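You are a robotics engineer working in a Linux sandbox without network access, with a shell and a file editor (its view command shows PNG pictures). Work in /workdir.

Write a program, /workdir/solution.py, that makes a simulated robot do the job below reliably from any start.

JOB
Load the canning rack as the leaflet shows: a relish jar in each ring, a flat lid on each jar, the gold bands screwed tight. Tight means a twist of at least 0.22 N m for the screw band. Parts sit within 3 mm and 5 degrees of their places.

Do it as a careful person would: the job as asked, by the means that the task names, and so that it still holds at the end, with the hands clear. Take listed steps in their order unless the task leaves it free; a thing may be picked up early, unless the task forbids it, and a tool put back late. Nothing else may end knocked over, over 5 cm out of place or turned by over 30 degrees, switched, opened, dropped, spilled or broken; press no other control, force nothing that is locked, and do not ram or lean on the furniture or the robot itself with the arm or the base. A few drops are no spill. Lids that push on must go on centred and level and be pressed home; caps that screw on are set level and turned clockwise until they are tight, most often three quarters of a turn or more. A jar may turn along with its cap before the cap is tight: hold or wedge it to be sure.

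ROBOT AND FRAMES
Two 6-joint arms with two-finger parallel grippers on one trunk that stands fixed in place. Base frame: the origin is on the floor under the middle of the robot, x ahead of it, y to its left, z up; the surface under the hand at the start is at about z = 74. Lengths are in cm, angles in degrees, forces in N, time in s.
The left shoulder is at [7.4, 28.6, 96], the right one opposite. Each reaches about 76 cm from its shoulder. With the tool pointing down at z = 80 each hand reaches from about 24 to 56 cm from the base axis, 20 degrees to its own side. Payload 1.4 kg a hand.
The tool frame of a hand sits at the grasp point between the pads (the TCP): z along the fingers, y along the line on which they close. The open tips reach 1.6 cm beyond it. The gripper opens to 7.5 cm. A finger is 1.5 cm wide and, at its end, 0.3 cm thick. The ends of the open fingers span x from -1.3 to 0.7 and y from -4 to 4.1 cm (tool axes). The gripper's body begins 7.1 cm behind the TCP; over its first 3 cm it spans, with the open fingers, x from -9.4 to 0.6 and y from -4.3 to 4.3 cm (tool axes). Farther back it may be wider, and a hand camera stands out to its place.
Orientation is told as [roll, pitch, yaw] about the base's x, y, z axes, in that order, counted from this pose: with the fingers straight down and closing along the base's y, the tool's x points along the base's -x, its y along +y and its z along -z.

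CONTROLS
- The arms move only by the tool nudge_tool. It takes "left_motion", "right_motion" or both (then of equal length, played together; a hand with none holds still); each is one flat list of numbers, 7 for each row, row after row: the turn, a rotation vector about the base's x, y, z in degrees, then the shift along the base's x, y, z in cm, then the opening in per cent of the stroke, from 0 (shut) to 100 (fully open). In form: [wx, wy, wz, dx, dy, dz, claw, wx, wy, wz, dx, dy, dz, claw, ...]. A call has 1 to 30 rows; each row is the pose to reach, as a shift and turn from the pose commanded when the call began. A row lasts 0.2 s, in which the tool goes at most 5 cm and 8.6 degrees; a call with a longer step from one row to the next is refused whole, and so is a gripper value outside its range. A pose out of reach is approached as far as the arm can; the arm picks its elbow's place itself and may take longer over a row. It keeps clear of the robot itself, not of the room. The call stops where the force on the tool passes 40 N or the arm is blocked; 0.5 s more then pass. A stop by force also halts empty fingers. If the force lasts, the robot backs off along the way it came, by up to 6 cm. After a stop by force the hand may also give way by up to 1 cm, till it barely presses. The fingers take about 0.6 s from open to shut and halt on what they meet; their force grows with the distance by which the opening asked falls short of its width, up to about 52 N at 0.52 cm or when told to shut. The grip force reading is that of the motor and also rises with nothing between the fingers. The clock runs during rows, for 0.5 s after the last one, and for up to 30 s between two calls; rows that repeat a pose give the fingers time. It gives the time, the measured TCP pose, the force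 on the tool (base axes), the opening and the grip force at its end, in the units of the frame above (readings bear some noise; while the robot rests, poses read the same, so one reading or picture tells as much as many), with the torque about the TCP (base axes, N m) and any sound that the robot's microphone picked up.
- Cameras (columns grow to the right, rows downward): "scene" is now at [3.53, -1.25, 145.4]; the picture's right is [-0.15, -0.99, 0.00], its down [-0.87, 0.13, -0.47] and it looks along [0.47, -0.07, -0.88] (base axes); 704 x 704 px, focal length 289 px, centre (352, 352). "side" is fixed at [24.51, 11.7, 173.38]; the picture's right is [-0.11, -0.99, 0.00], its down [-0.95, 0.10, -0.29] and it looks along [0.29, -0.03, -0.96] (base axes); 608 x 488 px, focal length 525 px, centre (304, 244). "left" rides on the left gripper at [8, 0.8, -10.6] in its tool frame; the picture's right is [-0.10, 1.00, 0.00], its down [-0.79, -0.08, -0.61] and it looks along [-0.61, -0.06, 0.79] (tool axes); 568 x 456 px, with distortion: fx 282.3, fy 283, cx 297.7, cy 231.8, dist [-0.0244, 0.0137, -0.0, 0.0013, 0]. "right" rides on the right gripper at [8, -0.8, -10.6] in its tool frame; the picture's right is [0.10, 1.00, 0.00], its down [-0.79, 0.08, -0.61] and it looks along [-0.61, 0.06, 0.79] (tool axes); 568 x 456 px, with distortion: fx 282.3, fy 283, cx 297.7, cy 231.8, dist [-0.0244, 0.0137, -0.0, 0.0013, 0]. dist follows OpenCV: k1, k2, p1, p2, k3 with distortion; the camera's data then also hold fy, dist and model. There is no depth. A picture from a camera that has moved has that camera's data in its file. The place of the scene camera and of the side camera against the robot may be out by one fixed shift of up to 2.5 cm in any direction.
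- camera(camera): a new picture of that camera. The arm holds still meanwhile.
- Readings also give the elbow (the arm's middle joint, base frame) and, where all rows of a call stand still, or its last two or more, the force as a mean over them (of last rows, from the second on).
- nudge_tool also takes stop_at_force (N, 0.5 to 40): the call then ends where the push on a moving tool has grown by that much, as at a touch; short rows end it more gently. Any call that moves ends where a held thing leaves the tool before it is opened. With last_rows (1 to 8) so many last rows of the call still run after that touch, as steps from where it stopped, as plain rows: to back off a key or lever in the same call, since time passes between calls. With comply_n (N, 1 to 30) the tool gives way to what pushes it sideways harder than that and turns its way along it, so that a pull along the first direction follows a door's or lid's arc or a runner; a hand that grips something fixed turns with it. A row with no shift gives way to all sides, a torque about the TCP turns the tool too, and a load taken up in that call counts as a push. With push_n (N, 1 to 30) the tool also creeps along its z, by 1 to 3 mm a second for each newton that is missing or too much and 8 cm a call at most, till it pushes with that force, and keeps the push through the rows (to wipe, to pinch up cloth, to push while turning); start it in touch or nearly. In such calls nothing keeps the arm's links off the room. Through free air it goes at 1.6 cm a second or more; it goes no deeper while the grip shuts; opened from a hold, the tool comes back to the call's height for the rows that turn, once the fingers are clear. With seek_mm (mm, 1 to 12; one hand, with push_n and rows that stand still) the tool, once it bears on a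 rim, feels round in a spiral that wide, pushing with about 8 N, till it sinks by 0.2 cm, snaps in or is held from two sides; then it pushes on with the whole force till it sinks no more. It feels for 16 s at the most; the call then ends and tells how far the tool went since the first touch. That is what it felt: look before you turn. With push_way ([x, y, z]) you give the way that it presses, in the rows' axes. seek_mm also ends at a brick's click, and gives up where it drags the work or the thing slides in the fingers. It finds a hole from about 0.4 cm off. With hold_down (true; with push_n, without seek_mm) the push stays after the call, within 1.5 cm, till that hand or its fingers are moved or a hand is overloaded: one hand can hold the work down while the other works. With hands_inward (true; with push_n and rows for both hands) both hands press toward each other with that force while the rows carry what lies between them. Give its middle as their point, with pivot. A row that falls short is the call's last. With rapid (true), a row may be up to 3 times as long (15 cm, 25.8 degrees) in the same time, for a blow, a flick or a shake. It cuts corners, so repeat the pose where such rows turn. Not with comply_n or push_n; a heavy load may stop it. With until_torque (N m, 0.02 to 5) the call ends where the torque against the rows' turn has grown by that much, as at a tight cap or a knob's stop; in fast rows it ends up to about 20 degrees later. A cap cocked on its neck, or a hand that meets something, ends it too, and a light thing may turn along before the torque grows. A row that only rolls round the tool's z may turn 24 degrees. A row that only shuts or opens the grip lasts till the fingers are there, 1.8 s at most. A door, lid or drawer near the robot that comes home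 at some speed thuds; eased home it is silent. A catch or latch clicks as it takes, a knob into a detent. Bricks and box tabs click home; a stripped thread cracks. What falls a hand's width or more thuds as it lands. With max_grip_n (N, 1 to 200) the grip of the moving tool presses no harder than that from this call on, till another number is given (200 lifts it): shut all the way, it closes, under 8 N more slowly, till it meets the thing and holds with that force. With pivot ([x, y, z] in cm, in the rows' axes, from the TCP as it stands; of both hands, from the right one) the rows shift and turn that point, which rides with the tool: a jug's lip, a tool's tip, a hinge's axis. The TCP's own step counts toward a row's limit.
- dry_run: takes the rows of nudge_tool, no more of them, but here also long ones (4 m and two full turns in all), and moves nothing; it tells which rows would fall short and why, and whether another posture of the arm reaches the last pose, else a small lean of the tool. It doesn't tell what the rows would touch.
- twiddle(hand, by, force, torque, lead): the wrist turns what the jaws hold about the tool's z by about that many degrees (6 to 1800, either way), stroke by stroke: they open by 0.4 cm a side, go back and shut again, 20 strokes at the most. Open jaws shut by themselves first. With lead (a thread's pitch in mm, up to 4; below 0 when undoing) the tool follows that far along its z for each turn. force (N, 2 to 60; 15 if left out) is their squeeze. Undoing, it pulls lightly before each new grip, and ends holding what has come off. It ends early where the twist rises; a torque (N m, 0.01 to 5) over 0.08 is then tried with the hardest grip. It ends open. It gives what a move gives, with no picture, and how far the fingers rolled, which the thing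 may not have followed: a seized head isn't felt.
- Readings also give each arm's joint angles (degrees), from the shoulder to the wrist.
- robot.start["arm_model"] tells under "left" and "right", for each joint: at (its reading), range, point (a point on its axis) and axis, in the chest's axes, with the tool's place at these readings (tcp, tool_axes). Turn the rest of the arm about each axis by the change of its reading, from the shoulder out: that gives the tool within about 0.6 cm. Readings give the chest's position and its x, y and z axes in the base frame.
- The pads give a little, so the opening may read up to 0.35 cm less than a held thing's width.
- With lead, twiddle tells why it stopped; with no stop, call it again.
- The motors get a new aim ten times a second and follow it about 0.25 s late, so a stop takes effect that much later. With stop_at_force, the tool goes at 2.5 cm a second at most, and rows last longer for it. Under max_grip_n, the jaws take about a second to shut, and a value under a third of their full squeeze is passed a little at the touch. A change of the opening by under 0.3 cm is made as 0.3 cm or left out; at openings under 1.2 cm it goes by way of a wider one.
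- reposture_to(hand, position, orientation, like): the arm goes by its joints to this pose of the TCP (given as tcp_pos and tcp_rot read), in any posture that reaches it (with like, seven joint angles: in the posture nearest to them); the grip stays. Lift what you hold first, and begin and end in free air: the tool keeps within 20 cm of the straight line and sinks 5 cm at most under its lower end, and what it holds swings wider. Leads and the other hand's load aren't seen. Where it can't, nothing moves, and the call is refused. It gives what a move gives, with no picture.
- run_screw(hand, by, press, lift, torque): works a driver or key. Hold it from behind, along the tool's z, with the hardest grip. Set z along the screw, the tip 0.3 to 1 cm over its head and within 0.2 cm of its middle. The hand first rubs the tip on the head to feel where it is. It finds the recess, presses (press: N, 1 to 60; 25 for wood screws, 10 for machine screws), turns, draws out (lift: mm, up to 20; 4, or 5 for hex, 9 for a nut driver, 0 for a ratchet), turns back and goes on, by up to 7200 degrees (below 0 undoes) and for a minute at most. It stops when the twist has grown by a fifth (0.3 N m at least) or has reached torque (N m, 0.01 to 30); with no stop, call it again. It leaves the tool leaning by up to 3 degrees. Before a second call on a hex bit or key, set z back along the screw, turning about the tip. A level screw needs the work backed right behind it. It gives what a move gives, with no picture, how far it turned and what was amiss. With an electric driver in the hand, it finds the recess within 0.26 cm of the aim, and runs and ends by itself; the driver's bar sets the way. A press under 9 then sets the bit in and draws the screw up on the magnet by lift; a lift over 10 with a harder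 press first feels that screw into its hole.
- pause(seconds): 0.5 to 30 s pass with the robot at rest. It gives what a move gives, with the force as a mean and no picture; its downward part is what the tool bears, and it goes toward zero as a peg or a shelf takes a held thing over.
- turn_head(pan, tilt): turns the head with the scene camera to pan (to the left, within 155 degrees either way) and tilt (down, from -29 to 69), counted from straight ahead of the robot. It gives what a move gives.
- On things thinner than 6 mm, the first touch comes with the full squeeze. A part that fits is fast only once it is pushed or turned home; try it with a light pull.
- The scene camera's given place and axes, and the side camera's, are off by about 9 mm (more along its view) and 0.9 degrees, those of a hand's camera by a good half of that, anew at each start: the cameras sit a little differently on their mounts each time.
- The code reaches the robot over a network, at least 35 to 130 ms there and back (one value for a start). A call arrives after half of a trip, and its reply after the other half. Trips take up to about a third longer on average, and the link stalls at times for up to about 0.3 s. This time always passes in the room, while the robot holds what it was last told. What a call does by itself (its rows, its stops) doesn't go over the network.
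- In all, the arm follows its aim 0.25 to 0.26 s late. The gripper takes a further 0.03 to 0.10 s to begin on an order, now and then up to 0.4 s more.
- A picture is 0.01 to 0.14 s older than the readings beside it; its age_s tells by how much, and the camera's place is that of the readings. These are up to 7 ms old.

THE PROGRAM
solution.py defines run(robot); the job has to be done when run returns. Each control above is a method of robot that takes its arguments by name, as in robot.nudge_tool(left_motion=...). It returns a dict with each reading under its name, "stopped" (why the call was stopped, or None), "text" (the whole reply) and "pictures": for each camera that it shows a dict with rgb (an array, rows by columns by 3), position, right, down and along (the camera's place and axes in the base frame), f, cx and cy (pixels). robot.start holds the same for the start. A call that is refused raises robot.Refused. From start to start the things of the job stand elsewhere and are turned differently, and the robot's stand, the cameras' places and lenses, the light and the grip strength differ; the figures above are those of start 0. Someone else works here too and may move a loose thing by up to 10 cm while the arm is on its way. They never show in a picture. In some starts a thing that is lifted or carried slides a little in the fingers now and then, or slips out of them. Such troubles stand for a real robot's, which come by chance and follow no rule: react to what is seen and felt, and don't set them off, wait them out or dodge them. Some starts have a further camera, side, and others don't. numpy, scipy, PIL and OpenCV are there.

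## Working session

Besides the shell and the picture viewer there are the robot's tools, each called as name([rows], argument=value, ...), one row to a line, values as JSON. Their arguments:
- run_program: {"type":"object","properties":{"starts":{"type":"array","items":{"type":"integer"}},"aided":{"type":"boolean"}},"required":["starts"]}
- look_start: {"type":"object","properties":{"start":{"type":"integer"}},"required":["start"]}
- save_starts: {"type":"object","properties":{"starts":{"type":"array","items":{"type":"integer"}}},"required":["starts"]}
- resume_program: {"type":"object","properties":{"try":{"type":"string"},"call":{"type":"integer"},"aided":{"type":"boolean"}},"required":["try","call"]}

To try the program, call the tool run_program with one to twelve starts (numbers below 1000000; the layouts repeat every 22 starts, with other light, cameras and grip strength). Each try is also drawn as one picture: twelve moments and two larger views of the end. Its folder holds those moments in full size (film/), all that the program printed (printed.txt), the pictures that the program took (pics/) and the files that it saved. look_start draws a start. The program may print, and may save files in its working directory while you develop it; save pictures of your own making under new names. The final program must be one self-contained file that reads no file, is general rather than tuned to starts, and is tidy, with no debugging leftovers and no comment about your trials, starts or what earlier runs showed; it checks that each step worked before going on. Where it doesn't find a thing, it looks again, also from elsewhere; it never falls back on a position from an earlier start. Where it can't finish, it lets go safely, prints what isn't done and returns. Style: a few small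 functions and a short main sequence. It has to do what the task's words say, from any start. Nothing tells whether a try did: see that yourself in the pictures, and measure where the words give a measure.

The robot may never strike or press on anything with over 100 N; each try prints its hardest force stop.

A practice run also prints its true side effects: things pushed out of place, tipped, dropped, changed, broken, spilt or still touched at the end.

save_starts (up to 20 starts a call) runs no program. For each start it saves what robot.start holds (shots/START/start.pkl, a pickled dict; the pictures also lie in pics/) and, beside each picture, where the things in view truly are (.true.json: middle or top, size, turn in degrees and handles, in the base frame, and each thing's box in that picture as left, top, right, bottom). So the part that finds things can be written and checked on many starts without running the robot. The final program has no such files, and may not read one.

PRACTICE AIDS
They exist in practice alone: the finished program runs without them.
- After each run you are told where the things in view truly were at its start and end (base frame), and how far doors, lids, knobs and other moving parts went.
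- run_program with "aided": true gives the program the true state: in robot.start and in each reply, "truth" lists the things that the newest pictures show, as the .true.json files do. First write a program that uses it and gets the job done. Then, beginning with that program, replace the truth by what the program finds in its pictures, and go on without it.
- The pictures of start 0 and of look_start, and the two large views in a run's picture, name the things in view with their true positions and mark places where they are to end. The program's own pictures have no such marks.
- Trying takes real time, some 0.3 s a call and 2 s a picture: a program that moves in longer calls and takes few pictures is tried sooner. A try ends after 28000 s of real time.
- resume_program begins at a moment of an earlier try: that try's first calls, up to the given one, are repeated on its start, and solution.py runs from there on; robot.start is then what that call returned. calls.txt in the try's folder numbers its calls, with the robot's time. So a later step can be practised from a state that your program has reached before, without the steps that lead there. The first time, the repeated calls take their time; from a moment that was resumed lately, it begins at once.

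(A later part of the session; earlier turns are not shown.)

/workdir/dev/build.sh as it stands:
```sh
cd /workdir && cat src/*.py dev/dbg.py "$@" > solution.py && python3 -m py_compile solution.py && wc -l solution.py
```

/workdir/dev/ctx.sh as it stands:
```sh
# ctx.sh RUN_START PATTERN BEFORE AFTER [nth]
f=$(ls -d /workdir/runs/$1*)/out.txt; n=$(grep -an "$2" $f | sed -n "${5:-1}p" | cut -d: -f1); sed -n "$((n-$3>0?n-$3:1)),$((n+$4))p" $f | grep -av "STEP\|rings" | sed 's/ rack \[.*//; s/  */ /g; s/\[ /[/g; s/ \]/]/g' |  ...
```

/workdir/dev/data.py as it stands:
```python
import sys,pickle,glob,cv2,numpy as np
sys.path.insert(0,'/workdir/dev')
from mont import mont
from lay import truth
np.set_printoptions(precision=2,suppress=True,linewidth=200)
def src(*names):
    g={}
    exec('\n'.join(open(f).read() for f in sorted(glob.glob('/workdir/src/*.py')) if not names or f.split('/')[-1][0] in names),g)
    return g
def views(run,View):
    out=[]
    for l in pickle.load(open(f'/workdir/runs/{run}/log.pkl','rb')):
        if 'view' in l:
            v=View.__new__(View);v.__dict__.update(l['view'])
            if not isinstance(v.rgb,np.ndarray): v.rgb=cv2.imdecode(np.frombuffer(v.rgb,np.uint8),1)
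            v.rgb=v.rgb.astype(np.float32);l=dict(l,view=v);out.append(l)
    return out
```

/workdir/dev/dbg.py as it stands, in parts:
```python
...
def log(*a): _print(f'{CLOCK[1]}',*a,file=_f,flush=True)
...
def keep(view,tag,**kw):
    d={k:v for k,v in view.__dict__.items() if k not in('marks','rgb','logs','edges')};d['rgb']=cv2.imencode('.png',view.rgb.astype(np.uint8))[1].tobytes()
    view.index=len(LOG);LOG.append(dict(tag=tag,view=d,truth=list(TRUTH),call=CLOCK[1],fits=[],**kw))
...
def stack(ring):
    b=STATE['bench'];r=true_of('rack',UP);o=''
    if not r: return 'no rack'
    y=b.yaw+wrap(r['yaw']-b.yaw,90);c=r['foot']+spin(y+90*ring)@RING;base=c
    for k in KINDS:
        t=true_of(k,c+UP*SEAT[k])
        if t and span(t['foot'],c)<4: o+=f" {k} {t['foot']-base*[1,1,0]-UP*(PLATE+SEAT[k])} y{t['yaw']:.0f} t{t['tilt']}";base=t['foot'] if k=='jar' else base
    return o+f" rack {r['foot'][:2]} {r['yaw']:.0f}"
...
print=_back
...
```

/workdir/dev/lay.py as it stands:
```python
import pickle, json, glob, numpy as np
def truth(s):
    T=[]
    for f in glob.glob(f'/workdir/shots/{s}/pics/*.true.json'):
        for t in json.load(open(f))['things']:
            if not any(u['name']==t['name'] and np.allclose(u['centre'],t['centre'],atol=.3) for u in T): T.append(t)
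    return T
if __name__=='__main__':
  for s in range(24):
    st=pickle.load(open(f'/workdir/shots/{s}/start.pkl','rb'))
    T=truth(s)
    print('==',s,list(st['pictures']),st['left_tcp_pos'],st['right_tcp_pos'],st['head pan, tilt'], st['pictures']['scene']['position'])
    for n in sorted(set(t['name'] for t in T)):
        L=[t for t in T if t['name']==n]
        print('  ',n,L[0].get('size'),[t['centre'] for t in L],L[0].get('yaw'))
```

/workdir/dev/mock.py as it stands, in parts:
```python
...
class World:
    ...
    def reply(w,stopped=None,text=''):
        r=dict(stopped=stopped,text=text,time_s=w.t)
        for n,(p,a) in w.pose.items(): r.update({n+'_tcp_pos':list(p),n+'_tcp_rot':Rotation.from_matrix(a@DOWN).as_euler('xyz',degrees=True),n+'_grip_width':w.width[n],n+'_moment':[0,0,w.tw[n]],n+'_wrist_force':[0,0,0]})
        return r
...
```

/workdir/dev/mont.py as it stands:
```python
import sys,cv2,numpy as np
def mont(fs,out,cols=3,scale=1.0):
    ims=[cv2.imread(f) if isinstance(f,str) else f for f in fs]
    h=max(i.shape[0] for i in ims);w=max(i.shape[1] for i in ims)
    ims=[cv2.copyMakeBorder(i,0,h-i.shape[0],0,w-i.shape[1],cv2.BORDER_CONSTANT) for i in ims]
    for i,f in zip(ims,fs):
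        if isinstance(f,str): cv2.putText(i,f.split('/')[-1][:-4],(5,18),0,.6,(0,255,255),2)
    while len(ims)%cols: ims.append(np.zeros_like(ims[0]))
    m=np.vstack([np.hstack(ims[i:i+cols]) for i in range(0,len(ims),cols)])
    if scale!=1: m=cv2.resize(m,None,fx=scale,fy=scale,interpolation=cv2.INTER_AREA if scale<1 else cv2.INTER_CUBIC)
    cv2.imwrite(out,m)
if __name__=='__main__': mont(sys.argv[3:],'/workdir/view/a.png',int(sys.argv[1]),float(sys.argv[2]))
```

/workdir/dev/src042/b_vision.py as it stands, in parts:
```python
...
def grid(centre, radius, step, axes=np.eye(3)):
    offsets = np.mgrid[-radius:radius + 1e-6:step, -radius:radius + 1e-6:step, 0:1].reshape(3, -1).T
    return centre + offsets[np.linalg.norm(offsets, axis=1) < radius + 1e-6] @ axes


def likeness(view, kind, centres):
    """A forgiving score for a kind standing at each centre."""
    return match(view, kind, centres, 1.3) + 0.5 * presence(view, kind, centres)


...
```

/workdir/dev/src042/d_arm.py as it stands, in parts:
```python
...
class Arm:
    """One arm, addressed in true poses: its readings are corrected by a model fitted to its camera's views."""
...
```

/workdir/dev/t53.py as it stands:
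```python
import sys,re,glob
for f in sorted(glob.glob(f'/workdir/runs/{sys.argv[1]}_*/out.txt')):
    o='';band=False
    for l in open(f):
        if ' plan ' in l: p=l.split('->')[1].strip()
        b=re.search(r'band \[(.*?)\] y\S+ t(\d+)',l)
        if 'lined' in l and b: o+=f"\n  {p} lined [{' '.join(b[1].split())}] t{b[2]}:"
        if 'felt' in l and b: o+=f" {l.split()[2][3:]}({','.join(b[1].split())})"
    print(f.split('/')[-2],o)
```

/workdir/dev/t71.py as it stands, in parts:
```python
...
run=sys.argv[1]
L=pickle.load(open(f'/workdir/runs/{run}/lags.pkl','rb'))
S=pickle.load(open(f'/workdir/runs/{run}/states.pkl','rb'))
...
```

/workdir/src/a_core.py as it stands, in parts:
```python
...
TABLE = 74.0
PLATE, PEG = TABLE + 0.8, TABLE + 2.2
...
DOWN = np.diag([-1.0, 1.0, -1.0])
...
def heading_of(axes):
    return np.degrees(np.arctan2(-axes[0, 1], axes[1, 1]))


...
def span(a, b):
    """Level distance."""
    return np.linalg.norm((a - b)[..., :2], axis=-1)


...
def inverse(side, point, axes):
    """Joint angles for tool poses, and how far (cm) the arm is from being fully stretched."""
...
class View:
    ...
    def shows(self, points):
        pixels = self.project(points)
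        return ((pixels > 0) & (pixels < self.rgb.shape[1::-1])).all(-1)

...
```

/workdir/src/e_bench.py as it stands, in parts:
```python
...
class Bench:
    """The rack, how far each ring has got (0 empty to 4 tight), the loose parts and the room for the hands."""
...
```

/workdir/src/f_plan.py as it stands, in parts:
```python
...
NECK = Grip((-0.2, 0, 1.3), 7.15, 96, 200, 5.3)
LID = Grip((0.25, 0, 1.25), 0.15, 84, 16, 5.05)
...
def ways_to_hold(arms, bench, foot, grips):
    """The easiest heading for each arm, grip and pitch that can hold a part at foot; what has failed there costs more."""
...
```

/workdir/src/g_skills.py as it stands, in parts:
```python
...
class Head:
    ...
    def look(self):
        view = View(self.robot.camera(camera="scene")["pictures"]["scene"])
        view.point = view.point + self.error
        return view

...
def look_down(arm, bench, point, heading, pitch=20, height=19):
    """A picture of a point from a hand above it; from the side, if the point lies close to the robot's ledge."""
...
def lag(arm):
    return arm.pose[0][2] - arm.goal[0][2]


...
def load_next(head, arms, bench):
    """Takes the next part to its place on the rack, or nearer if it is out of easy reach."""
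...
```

```bash
cd /workdir; for r in 036 037 039 042 043; do for f in runs/${r}_start*/out.txt; do n=$(grep -c "lag.*press" $f); [ $n -gt 0 ] && echo $f $n $(grep -m1 "lag.*press" $f | cut -c1-50); done; done; cd dev; cat > t72.py <<'E'
from data import *
globals().update(src())
for d in sorted(glob.glob('/workdir/runs/04[23]_start*')):
    L=pickle.load(open(d+'/lags.pkl','rb'));o=[];last=None
    for l in L:
        if l[5].get('speed')==15 and l[5].get('press'):
            if last is None or span(l[2],last)>2: o.append(f"{l[0][0]}({l[2][0]:.0f},{l[2][1]:.0f}){np.linalg.norm(l[3]):.1f}")
            last=l[2]
    print(d[-7:],*o)
E
python3 t72.py; python3 - <<'E'
import glob,json
print(sorted(glob.glob('/workdir/runs/043_start80/film/*')))
E
```

```text
runs/037_start49/out.txt 6 296 lag [ 1.86 -0.93 2.9 ] None {'speed': 15,
runs/039_start58/out.txt 1 236 lag [-1.84 0.95 -3.16] None {'speed': 15,
runs/043_start80/out.txt 6 229 lag [-2.03 0.76 -3.11] None {'speed': 15,
runs/043_start85/out.txt 4 276 lag [-1.61 -1.13 -3.04] None {'speed': 15,
start44 r(53,-1)0.3 r(49,8)0.3
start50
start56 l(51,7)0.3 r(46,-1)0.2 r(37,5)0.4 r(42,12)0.3
start58 l(52,5)0.3 l(54,14)0.3
start59 r(52,-7)0.2 r(45,0)0.4 r(45,-14)0.3 r(38,-7)0.2
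start63
start64 l(55,7)0.3 l(54,17)0.3 r(45,7)0.2 l(45,17)0.4
start65 l(27,24)0.1 l(37,23)0.2 r(25,14)0.2 l(35,13)0.3
start66 r(53,1)0.3 l(50,10)0.3 r(45,-3)0.4 r(41,5)0.3
start71 r(55,-1)0.3 r(51,-11)0.2 l(46,3)0.3 r(42,-6)0.4
start72
start73 l(45,29)0.2 l(46,39)0.1 l(36,40)0.3 l(34,29)0.1
start76
start80 l(55,3)3.8 l(53,13)0.2
start83 l(55,2)0.3 r(48,-6)0.2 r(48,8)0.2 l(41,1)0.3
start85 r(56,-4)3.6 r(49,2)0.2 r(49,-12)0.1 r(43,-5)0.1
['/workdir/runs/043_start80/film/00_0s.png', '/workdir/runs/043_start80/film/01_35s.png', '/workdir/runs/043_start80/film/02_51s.png', '/workdir/runs/043_start80/film/03_92s.png', '/workdir/runs/043_start80/film/04_138s.png', '/workdir/runs/043_start80/film/05_199s.png', '/workdir/runs/043_start80/film/06_248s.png', '/workdir/runs/043_start80/film/07_353s.png', '/workdir/runs/043_start80/film/08_490s.png', '/workdir/runs/043_start80/film/09_638s.png', '/workdir/runs/043_start80/film/10_706s.png', '/workdir/runs/043_start80/film/11_715s.png']
```

```bash
cd /workdir; cat dev/resume.py dev/x2.py; sed -n 1,3p runs/043_start80/calls.txt
```

```text
# usage: resume.py RUN:CALL [RUN:CALL ...] [extra.py ...]
import sys,pickle,base64,zlib,subprocess
S=[]
for a in sys.argv[1:]:
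    if ':' in a:
        run,call=a.split(':');s=pickle.load(open(f'/workdir/runs/{run}/states.pkl','rb'));print(list(s));S.append((int(call),pickle.loads(s[int(call)])))
open('/tmp/res.py','w').write(f"""
import base64,zlib
def prepare(head,arms):
    S=pickle.loads(zlib.decompress(base64.b64decode({base64.b64encode(zlib.compress(pickle.dumps(S)))!r})))
    call,(head.error,A,B)=min(S,key=lambda s:sum(np.linalg.norm(a.read[0]-d['read'][0]) for a,d in zip(arms,s[1][1])))
    for a,d in zip(arms,A): a.__dict__.update(d)
    b=Bench.__new__(Bench);b.__dict__.update(B);CLOCK[1]=call;STATE.update(bench=b,head=head,arms=arms,call=call)
    if 'experiment' in globals(): experiment(head,arms,b)
    return b
"""+''.join(open(f).read() for f in sys.argv[1:] if ':' not in f))
subprocess.run('sh /workdir/dev/build.sh /tmp/res.py',shell=True)

def experiment(head,arms,b):
    L,R=arms;robot=L.robot
    for a in arms: a.take(robot.start);a.begin();a.claw=0;log(a.name,a.pose[0],heading_of(a.pose[1]),a.pose[0]+a.pose[1]@[-.3,0,1.45])
    robot.turn_head(pan=7,tilt=60);head.look();L.look();R.look()
    try: keep(View(robot.camera(camera='side')['pictures']['side']),'side')
    except Exception as e: log(e)
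    for i in range(4):
        L.jaws(92);L.move(L.goal[0]+[0,.2,0],speed=2,rest=2);L.jaws(0);log(i,L.width,L.pose[0]+L.pose[1]@[-.3,0,1.45],R.pose[0]+R.pose[1]@[-.38,0,1.58]);L.look();R.look()
    L.jaws(92);let_go(R,94);park(R,b);let_go(L,92)
    for h in (3,2,2):
        L.rise(h,rest=2);v=L.look();fit(v,'band',b.ring(1)+UP*SEAT['band'],1.5,.3);fit(v,'closed',b.ring(1),1.5,.3)
    raise SystemError('done')
1 2.6 s nudge_tool
2 5.0 s nudge_tool
3 6.2 s turn_head
```

View /workdir/runs/043_start80/film/08_490s.png

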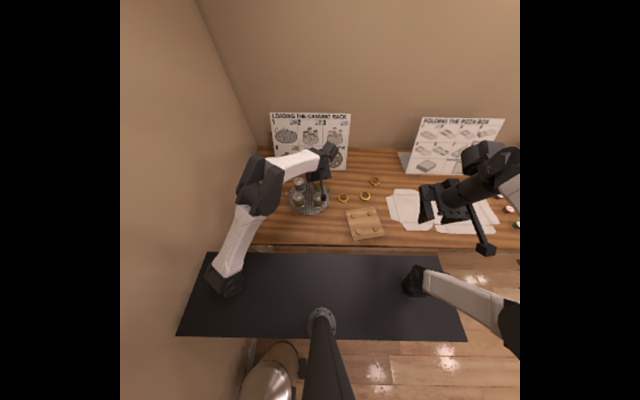

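```bash
cd /workdir/dev; cat > x3.py <<'E'

def experiment(head,arms,b):
    b.failures=[];orig=Arm.send
    def send(a,poses,**k):
        if STATE.get('fine') and len(poses)>12 and a.press>4:
            for i in range(0,len(poses),4):
                orig(a,poses[i:i+4],**k);j,s=inverse(a.side,*a.sent)
                log('      cmd',a.sent[0],j.round(0),round(float(s),1),'read',a.read[0],np.array(a.reply[a.name+'_joint angles']),a.width,a.reply[a.name+'_wrist_force'])
        else:
            orig(a,poses,**k)
            if a.press>4:
                j,s=inverse(a.side,*a.sent);log('      CMD',a.sent[0],j.round(0),round(float(s),1),'read',a.read[0],np.array(a.reply[a.name+'_joint angles']),a.width,a.reply[a.name+'_wrist_force'],[l for l in a.reply['text'].split('\n') if 'allow' in l])
                if len(poses)>12:
                    keep(a.look(),'x');STATE['strokes']=STATE.get('strokes',0)+1;STATE['fine']=STATE['strokes']==2
        if STATE.get('fine') and len(poses)>12 and a.press>4 and STATE.get('once'): STATE['fine']=False
        if STATE.get('fine') and a.press==0: STATE['once']=True
    Arm.send=send
    load_next(head,arms,b)
    arm=arms[0];look_down(arm,b,np.array([49.29,-11.21,74]),-4);log(stack(1))
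    raise SystemError('done')
E
python3 resume.py 043_start80:208 x3.py
```

```text
1684 solution.py
[28, 47, 66, 82, 97, 112, 146, 163, 184, 208, 264, 314, 344]
```

resume_program(try="043_start80", call=208, aided=true)

```text
start 80: the program ran to its end; ended at 510 s after 70 calls; force stops 0; side effects: none; picture: runs/044_start80/film.png
truly, at the start (base frame, cm): canning rack middle [53.3, 5.5, 76.6], turned -90.0 degrees; relish jar middle [32.0, 10.2, 77.9], turned 21.0 degrees; flat lid middle [28.7, -17.4, 76.4], turned -80.0 degrees; relish jar middle [36.6, 34.3, 77.9], turned 100.0 degrees; flat lid middle [30.2, -25.8, 76.4], turned -80.0 degrees; relish jar middle [50.9, 35.7, 77.9], turned -11.0 degrees; flat lid middle [37.0, -15.9, 76.4], turned -80.0 degrees; relish jar middle [54.3, 23.6, 77.9], turned 87.0 degrees; flat lid middle [38.5, -24.4, 76.4], turned -80.0 degrees; screw band middle [47.8, -11.3, 74.7], turned -97.0 degrees; screw band middle [34.9, -4.5, 74.7], turned 26.0 degrees; screw band middle [59.4, -30.3, 74.7], turned -46.0 degrees; screw band middle [49.3, -23.3, 74.7], turned -12.0 degrees; peg board middle [33.6, -20.9, 75.1], turned -80.0 degrees; white pizza box lid flap middle [42.5, -36.9, 74.1], turned to 0.0 degrees (shut 90.0, open 0.0); white pizza box left lid wing middle [32.4, -47.2, 74.1], turned to 0.0 degrees (shut 90.0, open 0.0)
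truly, at the end (base frame, cm): canning rack middle [48.1, 7.2, 76.6], turned -89.0 degrees; relish jar middle [43.3, 11.7, 78.7], turned 34.0 degrees; flat lid middle [52.7, 2.6, 82.6], turned -138.0 degrees; relish jar middle [52.7, 12.3, 78.7], turned 75.0 degrees; flat lid middle [43.3, 11.7, 82.6], turned 80.0 degrees; relish jar middle [43.5, 2.5, 78.7], turned -81.0 degrees; flat lid middle [52.6, 12.4, 82.6], turned -18.0 degrees; relish jar middle [52.7, 2.6, 78.7], turned -68.0 degrees; flat lid middle [43.5, 2.5, 82.6], turned -66.0 degrees; screw band middle [47.8, -11.3, 74.7], turned -97.0 degrees; screw band middle [52.7, 2.6, 82.2], turned -114.0 degrees; screw band middle [59.4, -30.3, 74.7], turned -46.0 degrees; screw band middle [49.3, -23.3, 74.7], turned -12.0 degrees; peg board middle [33.6, -20.9, 75.1], turned -80.0 degrees; white pizza box left lid wing middle [32.4, -47.2, 74.1], turned to 0.0 degrees (shut 90.0, open 0.0); white pizza box lid flap middle [42.5, -36.9, 74.1], turned to 0.0 degrees (shut 90.0, open 0.0)
truly, parts that move: white pizza box lid flap turns from 90 (shut) to 0 (open) degrees: 0 at the start, 0 to 0 on the way, 0 at the end; white pizza box left lid wing turns from 90 (shut) to 0 (open) degrees: 0 at the start, 0 to 0 on the way, 0 at the end; white pizza box lid turns from 90 (shut) to 0 (open) degrees: 0 at the start, 0 to 0 on the way, 0 at the end
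```

```bash
cd /workdir; grep "cmd\|CMD\|lag \|swing" runs/044_start80/out.txt | cut -c1-230 | head -32
```

```text
230       CMD [52.21  3.83 80.66] [-34.  59.  57.  48.  23.  43.] 3.6 read [53.5   3.35 83.09] [ 33.5  56.4   0.   56.8  46.1 113.9  43.3] 5.7 [0.1, -0.4, 6.2] ["left joints allow a turn about the tool's z of: [160.0, -70.0]"]
231       CMD [53.02  4.25 81.34] [-23.  74.  26.  74. -33. -68.] 0.3 read [52.28  3.98 81.48] [ 23.   72.9   0.   28.   74.2  56.2 -67.5] 5.7 [8.2, -3.0, 3.0] ["left joints allow a turn about the tool's z of: [50.0, 0.0]"]
232    lag [-1.44  0.66 -2.32] None {'speed': 15, 'press': 5}
232    swing 110 miss [-1.44  0.66 -2.32] tw-0.03  jar [ 0.26 -0.09  0.  ] y40 t0 lid [ 0.   0.1 -0. ] y-28 t0 band [0.  0.  0.4] y-19 t0 rack [48.2  7.3] -88
237       CMD [51.91  3.75 80.65] [-34.  58.  58.  48.  23.  44.] 3.8 read [53.39  3.13 83.02] [ 33.8  56.4   0.   56.9  45.9 114.3  43.7] 5.74 [-2.0, 2.1, 6.3] ["left joints allow a turn about the tool's z of: [170.0, -70.0]"]
238       CMD [53.09  4.44 81.23] [-22.  74.  26.  74. -33. -69.] 0.3 read [51.67  4.26 80.62] [ 22.8  75.9   0.   24.1  77.6  55.7 -67.7] 5.74 [5.4, -2.9, 1.5] ["left joints allow a turn about the tool's z of: [40.0, 0.0]"]
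239    lag [-2.06  0.71 -3.13] None {'speed': 15, 'press': 5}
239    swing 110 miss [-2.06  0.71 -3.13] tw0.03  jar [0.26 0.21 0.  ] y12 t1 lid [ 0.  -0.1 -0. ] y-56 t1 band [ 0.  -0.1  0.4] y-118 t1 rack [48.2  7.3] -88
245       CMD [51.83  3.75 80.41] [-34.  59.  58.  48.  23.  44.] 3.8 read [53.33  3.18 82.72] [ 33.8  56.6   0.   57.2  45.7 114.1  43.7] 5.7 [1.3, -0.1, 3.7] ["left joints allow a turn about the tool's z of: [170.0, -70.0]"]
246       cmd [51.84  4.14 80.66] [-32.  52.  71.  34.  12.  21.] 6.3 read [53.42  3.31 82.65] [ 31.7  50.3   0.   70.2  30.9 103.1  21.7] 5.7 [7.2, -4.4, 3.3]
247       cmd [51.7   4.54 80.25] [-28.  50.  75.  30.  -6.  -6.] 7.1 read [53.41  3.55 82.53] [28.  48.4  0.  74.2 26.2 84.6 -5.8] 5.7 [-6.4, 3.4, 3.9]
248       cmd [52.15  4.61 80.47] [-24.  55.  65.  40. -22. -35.] 5.0 read [53.59  3.6  82.74] [ 24.6  53.1   0.   64.7  37.3  67.2 -34.3] 5.7 [-2.7, 0.8, 3.9]
249       cmd [52.94  4.45 80.93] [-23.  71.  33.  69. -33. -66.] 0.7 read [52.66  4.04 81.52] [ 22.8  69.6   0.   34.5  68.8  56.4 -65.2] 5.7 [-7.8, 1.3, 0.1]
250       cmd [53.01  4.44 80.98] [-22.  74.  26.  74. -33. -69.] 0.3 read [52.33  4.18 80.88] [ 22.7  75.4   0.   24.3  76.3  55.9 -68. ] 5.7 [5.0, -1.6, 2.6]
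250    lag [-1.4   0.64 -2.72] None {'speed': 15, 'press': 5}
250    swing 110 miss [-1.4   0.64 -2.72] tw0.03  jar [0.26 0.01 0.  ] y-19 t1 lid [ 0.  -0.1 -0. ] y-88 t1 band [0.1 0.  0.3] y157 t1 rack [48.2  7.3] -88
255       CMD [51.83  3.76 80.29] [-34.  59.  58.  47.  23.  44.] 3.8 read [53.28  3.21 82.77] [ 33.9  56.4   0.   57.5  45.5 114.3  43.6] 5.7 [-5.3, 5.2, 4.7] ["left joints allow a turn about the tool's z of: [170.0, -70.0]"]
256       CMD [53.03  4.43 80.85] [-22.  75.  26.  74. -33. -69.] 0.3 read [51.66  4.27 80.19] [ 22.8  75.7   0.   25.4  76.6  55.8 -67.7] 5.7 [2.0, -1.5, 2.3] ["left joints allow a turn about the tool's z of: [40.0, 0.0]"]
257    lag [-2.07  0.72 -3.32] None {'speed': 15, 'press': 5}
257    swing 110 miss [-2.07  0.72 -3.32] tw0.06  jar [0.26 0.11 0.  ] y-35 t1 lid [ 0.  -0.1 -0. ] y-105 t1 band [0.  0.  0.2] y68 t1 rack [48.2  7.3] -88
262       CMD [51.82  3.76 80.16] [-34.  59.  58.  47.  23.  44.] 3.8 read [53.29  3.16 82.68] [ 33.9  56.6   0.   57.3  45.6 114.2  43.7] 5.66 [-1.4, 1.5, 4.7] ["left joints allow a turn about the tool's z of: [170.0, -70.0]"]
263       CMD [53.02  4.43 80.73] [-22.  74.  26.  74. -33. -69.] 0.3 read [51.87  4.22 80.38] [ 22.8  75.1   0.   26.3  75.6  55.7 -67.8] 5.66 [6.2, -2.9, 1.6] ["left joints allow a turn about the tool's z of: [40.0, 0.0]"]
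264    lag [-1.86  0.68 -2.99] None {'speed': 15, 'press': 5}
264    swing 110 miss [-1.86  0.68 -2.99] tw0.0  jar [0.26 0.11 0.  ] y-59 t1 lid [ 0.  -0.1 -0. ] y-129 t1 band [0.  0.  0.1] y-37 t1 rack [48.2  7.3] -88
269       CMD [51.82  3.76 80.15] [-34.  59.  58.  47.  23.  44.] 3.8 read [53.3   3.16 82.57] [ 33.9  56.7   0.   57.4  45.5 114.3  43.7] 5.7 [-2.2, 1.8, 3.9] ["left joints allow a turn about the tool's z of: [170.0, -70.0]"]
270       CMD [53.02  4.43 80.72] [-22.  74.  26.  74. -33. -69.] 0.3 read [51.82  4.25 80.24] [ 22.8  74.8   0.   27.2  75.2  55.8 -68. ] 5.7 [7.3, -2.4, -0.4] ["left joints allow a turn about the tool's z of: [40.0, 0.0]"]
271    lag [-1.91  0.71 -3.12] None {'speed': 15, 'press': 5}
271    swing 110 miss [-1.91  0.71 -3.12] tw0.02  jar [0.26 0.11 0.  ] y-80 t0 lid [ 0.   0.1 -0. ] y-150 t0 band [0. 0. 0.] y-132 t0 rack [48.2  7.3] -88
```

```bash
cd /workdir/dev; python3 ov.py full 043_start80 58 59 60 61; python3 - <<'E'
from data import *
globals().update(src())
L=views('043_start80',View)
for i in range(57,63):
    print(i,L[i]['tag'],L[i]['call'],L[i]['view'].tool[0],round(heading_of(L[i]['view'].tool[1]@DOWN)),[(t['name'][:4],t['centre'],t['tilt']) for t in L[i]['truth'] if t['name'] in('flat lid','canning rack')])
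E
```

```text
57 line_up 224 [54.83  3.08 84.83] 16 [('cann', [48.2, 7.3, 76.6], 0), ('flat', [53.5, 2.7, 82.6], 0), ('flat', [43.4, 11.8, 82.6], 0), ('flat', [53.1, 12.1, 82.6], 0), ('flat', [43.7, 2.3, 82.6], 0)]
58 seat_band 264 [55.    6.05 87.32] -94 [('cann', [48.2, 7.3, 76.6], 0), ('flat', [53.3, 2.9, 82.6], 0), ('flat', [43.4, 11.8, 82.6], 0), ('flat', [52.6, 12.4, 82.6], 0), ('flat', [43.4, 2.0, 82.7], 3)]
59 find_again 267 [41.77 -6.02 84.8 ] -3 [('cann', [47.6, 6.3, 76.6], 0), ('flat', [52.8, 2.2, 82.6], 0), ('flat', [42.7, 10.5, 82.6], 0), ('flat', [51.8, 11.6, 82.6], 0), ('flat', [37.2, -5.1, 74.2], 180)]
60 pick_up 269 [ 46.43 -10.84  79.33] -13 [('cann', [47.6, 6.3, 76.6], 0), ('flat', [52.8, 2.2, 82.6], 0), ('flat', [42.7, 10.5, 82.6], 0), ('flat', [51.8, 11.6, 82.6], 0), ('flat', [37.2, -5.1, 74.2], 180)]
61 bring_over 276 [53.67 12.2  88.14] 50 [('cann', [47.6, 6.3, 76.6], 0), ('flat', [52.8, 2.2, 82.6], 0), ('flat', [42.7, 10.5, 82.6], 0), ('flat', [51.8, 11.6, 82.6], 0), ('flat', [37.2, -5.1, 74.2], 180)]
62 line_up 279 [53.12 11.73 84.78] 50 [('cann', [47.6, 6.3, 76.6], 0), ('flat', [52.8, 2.2, 82.6], 0), ('flat', [42.7, 10.5, 82.6], 0), ('flat', [51.8, 11.6, 82.6], 0), ('flat', [37.2, -5.1, 74.2], 180)]
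```

View /workdir/view/a.png

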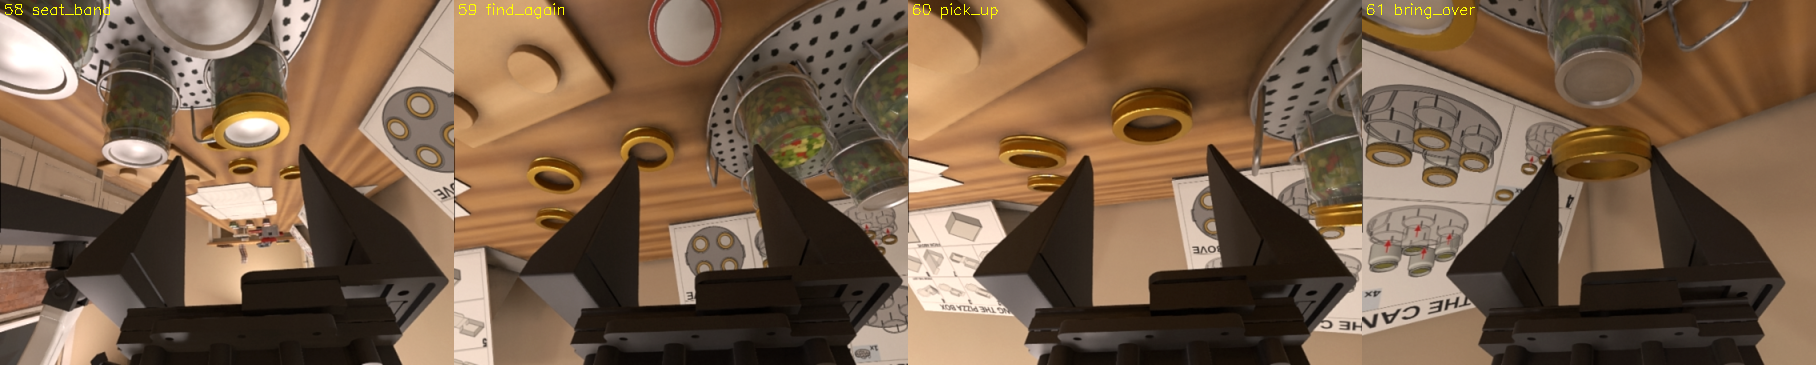

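```bash
cd /workdir; grep "note#" runs/043_start72/out.txt | cut -c1-200 | grep " l(" | cut -c1-150; cd dev; cat > t73.py <<'E'
from data import *
globals().update(src())
def state(run,call=None):
    S=pickle.load(open(f'/workdir/runs/{run}/states.pkl','rb'))
    he,A,B=pickle.loads(S[call or max(S)]);arms=[]
    for a in A:
        x=Arm.__new__(Arm);x.__dict__.update(a);arms.append(x)
    b=Bench.__new__(Bench);b.__dict__.update(B);return arms,b
def ps(p): return f'{p.arm.name[0]}{"N" if p.grip is NECK else ""} p{p.pitch} h{p.heading:.0f} c{p.cost:.1f}' if p and p.arm else None
if __name__=='__main__':
    arms,b=state('043_start72');f=b.loose['lid'][0];print(f)
    for dx in(0,.3,.6,1,1.5,2,3):
        print(dx,[ps(p) for p in ways_to_hold(arms,b,f+[dx,0,0],[LID]).values()])
E
python3 t73.py | cut -c1-250; grep -h "NEXT lid\|plan" ../runs/042_start50/out.txt | tail -3
```

```text
29  note#12  j(61,14)1.1 j(75,10)1.2 j(69,-6)1.5 j(60,26)0.8 l(30,-15)1.3 l(25,-21)1.2 l(25,-9)1.2 b(43,-24)1.6 b(28,-29)1.8 b(43,-44)2.1 b(61,-14)1.4
143  note#29  l(25,-22)1.1 l(19,-15)0.9 l(31,-15)1.2 l(24,-10)0.6 b(29,-30)1.3 [0, 4, 4]
163  note#35  l(25,-9)1.2 l(31,-15)1.4 b(44,-24)1.8 [0, 3, 4]
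179  note#40  l(25,-9)1.3 l(19,-14)2.0 [0, 2, 4]
219  note#52  l(20,-15)1.4 b(43,-24)1.6 b(28,-29)1.8 b(43,-44)2.1 b(61,-14)1.4 [0, 1, 4]
[ 19.74 -15.47  73.99]
0 []
0.3 []
0.6 []
1 []
1.5 []
2 []
3 []
215 NEXT lid [ 19.   -15.72  76.2 ] r p0 h-2 c7.4 ring 0
218  plan r p0 h-2 c7.2 -> None
233 NEXT lid [27.  9. 74.] l p20 h-65 c0.2 ring 0
```

```bash
cd /workdir/dev; cat > t74.py <<'E'
from data import *
globals().update(src())
R={}
for d in sorted(glob.glob('/workdir/runs/04[23]_start*')):
    for i,l in enumerate(views(d.split('/')[-1],View)):
        if l['tag'] not in('scene','find_again','survey'): continue
        v=l['view']
        for t in l['truth']:
            c=np.array(t['centre'])
            if t['name']!='flat lid' or c[2]>78 or t['tilt']>5 or not v.shows(c): continue
            best=[]
            for z in(PEG,TABLE):
                p=v.point+(c-v.point)*(z-v.point[2])/(c[2]-v.point[2]);best.append(likeness(v,'lid',grid(p,3,.45 if l['tag']=='scene' else .3)).max())
            if max(best)>.55: R.setdefault((l['tag']=='scene',c[2]>75),[]).append((best[0]-best[1],max(best),d[-7:],i,np.linalg.norm(c-v.point)))
for k,r in R.items():
    a=np.array([x[0] for x in r]);print('head' if k[0] else 'hand','peg' if k[1] else 'table',len(r),np.percentile(a,[0,5,25,50,75,95,100]))
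    if not k[0]: print([(round(x[0],2),round(x[1],2),x[2],x[3],round(x[4])) for x in sorted(r,key=lambda x:x[0]*(1 if k[1] else -1))[:7]])
E
python3 t74.py | sed 's/np.float..//g' | cut -c1-330
```

```text
head peg 248 [-0.03  0.03  0.05  0.08  0.11  0.15  0.19]
hand peg 139 [-0.09 -0.02  0.12  0.17  0.2   0.28  0.35]
[((-0.09), (0.83), 'start58', 22, 36), ((-0.07), (0.77), 'start58', 22, 37), ((-0.05), (0.56), 'start58', 19, 40), ((-0.05), (0.7), 'start71', 41, 20), ((-0.04), (0.58), 'start83', 32, 20), ((-0.04), (0.73), 'start58', 23, 30), ((-0.04), (0.63), 'start83', 39, 20)]
head table 1 [0.03 0.03 0.03 0.03 0.03 0.03 0.03]
hand table 4 [-0.27 -0.27 -0.26 -0.24 -0.21 -0.2  -0.2 ]
[((-0.2), (1.07), 'start85', 55, 22), ((-0.22), (1.0), 'start71', 49, 23), ((-0.25), (1.09), 'start83', 49, 23), ((-0.27), (1.09), 'start58', 61, 23)]
```

```bash
cd /workdir; sh dev/ctx.sh 043_start71 "TROUBLE the band is not" 9 12 | cut -c1-170;  grep " END" runs/043*/out.txt | cut -c10-150 | grep -v "start7[26]\|start80" | sed 's/out.txt//; s/ y-\?[0-9]* / /g; s/rack.*//'; cd dev; python3 t53.py 043 | cut -c1-200 | tail -32
```

```text
590 shut w0.33 trim[0.15 0.13 0.05]
591 lag [-2.93 -1.72 -0.04] None {'speed': 3, 'rest': 2}
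598 sight#94 True err [-1.31 0.37 0.07] 0.3
601 sight#95 True err [-1.45 0.63 0.05] 0.5
601 fit#95 band moved [-0.27 0.1 -0.] s0.35 err [-1.64 0.63 0.05] t0
601 TROUBLE the band is not where it should be @ ['work', 'centre_jars', 'refit_level', 'refit']
608 sight#96 True err [-1.48 0.63 0.06] 0.5
608 RECOVERED [4, 4, 4, 4]
610 sight#97 True err [-1.45 0.63 0.09] 0.5
610 fit#97 band moved [-0.27 0.14 0.] s0.39 err [-1.64 0.67 0.09] t0
610 fit#97 band moved [-0.12 -0.26 -0.01] s0.89 err [-1.47 0.56 0.08] t0
610 fit#97 band moved [-0.02 -0.14 -0.01] s0.84 err [-1.46 0.69 0.08] t0
610 fit#97 band moved [-0.26 0.19 -0.] s0.76 err [-1.61 0.74 0.09] t0
610 CENTRE 0 [0.27 -0.14 0.] jar [-0.14 0.11 0.] y115 t0 lid [0. 0. -0.] y144 t0 band [0. 0. 0.] y-141 t0
614 fit#98 band moved [0.18 -0.18 -0.3] s0.89 err [-1.46 0.5 -0.21] t0
start66/:674 END 0 4  jar [0.18 0.04 0.  ] t0 lid [ 0.  0. -0.] t0 band [0. 0. 0.] t0 
start66/:674 END 1 4  jar [-0.14 -0.12  0.  ] t0 lid [ 0.  -0.1 -0. ] t0 band [0. 0. 0.] t0 
start66/:674 END 2 4  jar [ 0.12 -0.24  0.  ] t0 lid [ 0.   0.1 -0. ] t0 band [0. 0. 0.] t0 
start66/:674 END 3 4  jar [ 0.04 -0.08  0.  ] t0 lid [ 0.1 -0.1 -0. ] t0 band [0. 0. 0.] t0 
start71/:685 END 0 4  jar [ 0.26 -0.09  0.  ] t0 lid [ 0.  0. -0.] t0 band [0. 0. 0.] t0 
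start71/:685 END 1 4  jar [ 0.09 -0.14  0.  ] t0 lid [-0.1  0.  -0. ] t0 band [0. 0. 0.] t0 
start71/:685 END 2 4  jar [ 0.04 -0.21  0.  ] t0 lid [ 0.   0.1 -0. ] t0 band [0. 0. 0.] t0 
start71/:685 END 3 4  jar [0.21 0.04 0.  ] t0 lid [ 0.  0. -0.] t0 band [0. 0. 0.] t0 
start73/:848 END 0 4  jar [ 0.02 -0.12  0.  ] t0 lid [ 0.   0.1 -0. ] t0 band [0. 0. 0.] t0 
start73/:848 END 1 4  jar [-0.18  0.02  0.  ] t0 lid [ 0.  0. -0.] t0 band [0. 0. 0.] t0 
start73/:848 END 2 4  jar [-0.02 -0.08  0.  ] t0 lid [ 0.  0. -0.] t0 band [0. 0. 0.] t0 
start73/:848 END 3 4  jar [-0.02 -0.02  0.  ] t0 lid [ 0.  0. -0.] t0 band [0. 0. 0.] t0 
start83/:804 END 0 4  jar [0.02 0.14 0.  ] t0 lid [ 0.  0. -0.] t0 band [0. 0. 0.] t0 
start83/:804 END 1 4  jar [-0.04 -0.08  0.  ] t0 lid [ 0.  0. -0.] t0 band [0. 0. 0.] t0 
start83/:804 END 2 4  jar [-0.02 -0.14  0.  ] t0 lid [ 0.1  0.  -0. ] t0 band [0. 0. 0.] t0 
start83/:804 END 3 4  jar [ 0.14 -0.02  0.  ] t0 lid [ 0.  0. -0.] t0 band [0. 0. 0.] t0 
start85/:725 END 0 4  jar [ 0.   -0.06  0.  ] t0 lid [ 0.  0. -0.] t0 band [0. 0. 0.] t0 
start85/:725 END 1 4  jar [ 0.06 -0.1   0.  ] t0 lid [-0.1  0.  -0. ] t0 band [0. 0. 0.] t0 
start85/:725 END 2 4  jar [-0.2  -0.04  0.  ] t0 lid [ 0.   0.1 -0. ] t0 band [0. 0. 0.] t0 
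start85/:725 END 3 4  jar [ 0.04 -0.2   0.  ] t0 lid [-0.1  0.1 -0. ] t0 band [0. 0. 0.] t0 
  r p20 h84 c4.2 lined [0.2 0.1 1.6] t0: 0.21(0.3,0.1,1.4) 0.19(0.2,0.1,1.4) -0.60(0.1,0.,0.5)
  l p20 h31 c4.0 lined [0.2 0. 1.7] t0: -0.58(0.1,0.,0.5)
  r p35 h119 c4.6 lined [0. -0.1 1.8] t1: -0.70(0.1,0.,0.6)
043_start72 
043_start73 
  l p20 h74 c3.9 lined [0.2 0.1 1.7] t0: 0.02(0.2,0.1,1.2) 0.02(0.2,0.1,1.2) 0.03(0.1,0.1,1.2) 0.03(0.1,0.1,1.2) 0.03(0.2,0.,1.2)
  l p20 h74 c3.9 lined [0.1 0.2 1.7] t1: -0.03(0.2,0.1,1.2) -0.03(0.2,0.1,1.2) -0.03(0.2,0.1,1.2) -0.04(0.2,0.1,1.2) -0.04(0.2,0.,1.2)
  l p20 h74 c3.9 lined [0.1 0.1 1.8] t1: 0.04(0.2,0.1,1.2) 0.02(0.2,0.1,1.2) 0.00(0.2,0.1,1.2) 0.01(0.2,0.1,1.2) -0.00(0.2,0.1,1.2)
  l p20 h74 c3.9 lined [0.2 -0.1 1.8] t1: -0.67(0.,0.,0.7)
  l p20 h88 c3.9 lined [-0.1 0. 1.7] t0: -0.73(0.,0.,0.5)
  l p40 h92 c5.0 lined [0. -0.2 1.8] t1: -0.13(0.,-0.2,1.3) -0.18(0.,-0.2,1.3) -0.18(0.,-0.2,1.3) -0.20(0.1,-0.2,1.2) -0.19(0.1,-0.2,1.2)
  l p40 h92 c5.0 lined [0.2 0. 1.9] t0: -0.60(0.,0.,0.7)
  l p14 h89 c4.1 lined [0. 0.1 1.9] t0: -0.68(0.,0.,0.5)
043_start76 
043_start80 
  l p35 h16 c5.8 lined [0. 0.1 1.6] t0: -0.41(0.,0.1,1.) -0.77(0.1,0.,0.6)
  l p40 h50 c5.3 lined [-0.1 0.1 1.6] t0: -0.71(0.,0.,0.5)
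043_start83 
  l p40 h14 c6.3 lined [-0.1 0.1 1.8] t0: -0.19(-0.3,0.3,1.1) -0.49(-0.1,0.1,0.8)
  r p20 h85 c4.2 lined [0.2 -0.1 1.8] t1: -0.76(0.1,0.,0.6)
  r p40 h87 c6.3 lined [0. -0.1 1.8] t1: -0.06(0.2,-0.2,1.3) -0.06(0.2,-0.3,1.3) -0.05(0.2,-0.4,1.3) -0.03(0.3,-0.4,1.3) -0.06(0.3,-0.4,1.3)
  r p40 h87 c6.3 lined [0. -0.1 1.8] t1: -0.66(-0.1,-0.1,0.7)
  r p20 h106 c4.0 lined [0.1 0.1 1.6] t0: 0.04(0.,0.,1.4) 0.04(0.,0.,1.4) 0.04(-0.1,-0.1,1.4) 0.04(-0.1,-0.2,1.4) 0.06(0.,-0.2,1.4)
  r p20 h106 c4.0 lined [0.1 0. 2.] t0: 0.06(0.,-0.1,1.4) 0.06(0.,-0.1,1.4) 0.04(0.,-0.1,1.4) 0.05(-0.1,-0.1,1.4) 0.07(0.1,-0.2,1.4)
  r p20 h106 c4.0 lined [0.1 0. 1.9] t0: -0.01(0.,0.,1.4) -0.00(0.,0.,1.4) 0.00(-0.1,-0.1,1.4) 0.01(-0.1,-0.1,1.4) 0.01(0.1,-0.1,1.4)
  r p20 h106 c4.0 lined [0. -0.1 1.9] t0: 0.02(0.,-0.1,1.4) 0.01(-0.1,-0.1,1.4) 0.00(-0.1,-0.1,1.4) -0.01(0.,-0.1,1.4) -0.00(0.1,-0.2,1.4)
  l p20 h31 c3.9 lined [0. -0.1 1.9] t1: -0.10(-0.2,0.,1.3) -0.10(-0.2,0.,1.3) -0.15(-0.2,-0.1,1.2) -0.75(0.,0.,0.5)
043_start85 
  r p35 h62 c6.4 lined [0. 0. 1.7] t0: -0.15(-0.2,0.,1.1) -0.74(0.,0.,0.5)
  r p30 h76 c5.7 lined [-0.1 0.1 1.6] t0: -0.02(0.,0.2,1.3) -0.01(0.,0.2,1.3) -0.02(0.,0.2,1.3) -0.06(-0.1,0.1,1.2) -0.70(0.,0.1,0.5)
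  r p20 h72 c4.4 lined [-0.1 0.1 1.7] t0: -0.62(0.,0.,0.7)
  r p20 h99 c4.0 lined [-0.1 0. 1.7] t1: -0.70(0.,0.1,0.5)
```

```bash
cd /workdir/dev; python3 ov.py full 043_start71 95 97; grep -h "fit#.* band" ../runs/04[23]*/out.txt | awk '{for(i=1;i<=NF;i++) if($i ~ /^s[01]\./) print substr($i,2)}' | sort -n | head -12 | tr '\n' ' '
```

```text
0.20 0.35 0.37 0.37 0.39 0.39 0.41 0.41 0.42 0.42 0.42 0.43 
```

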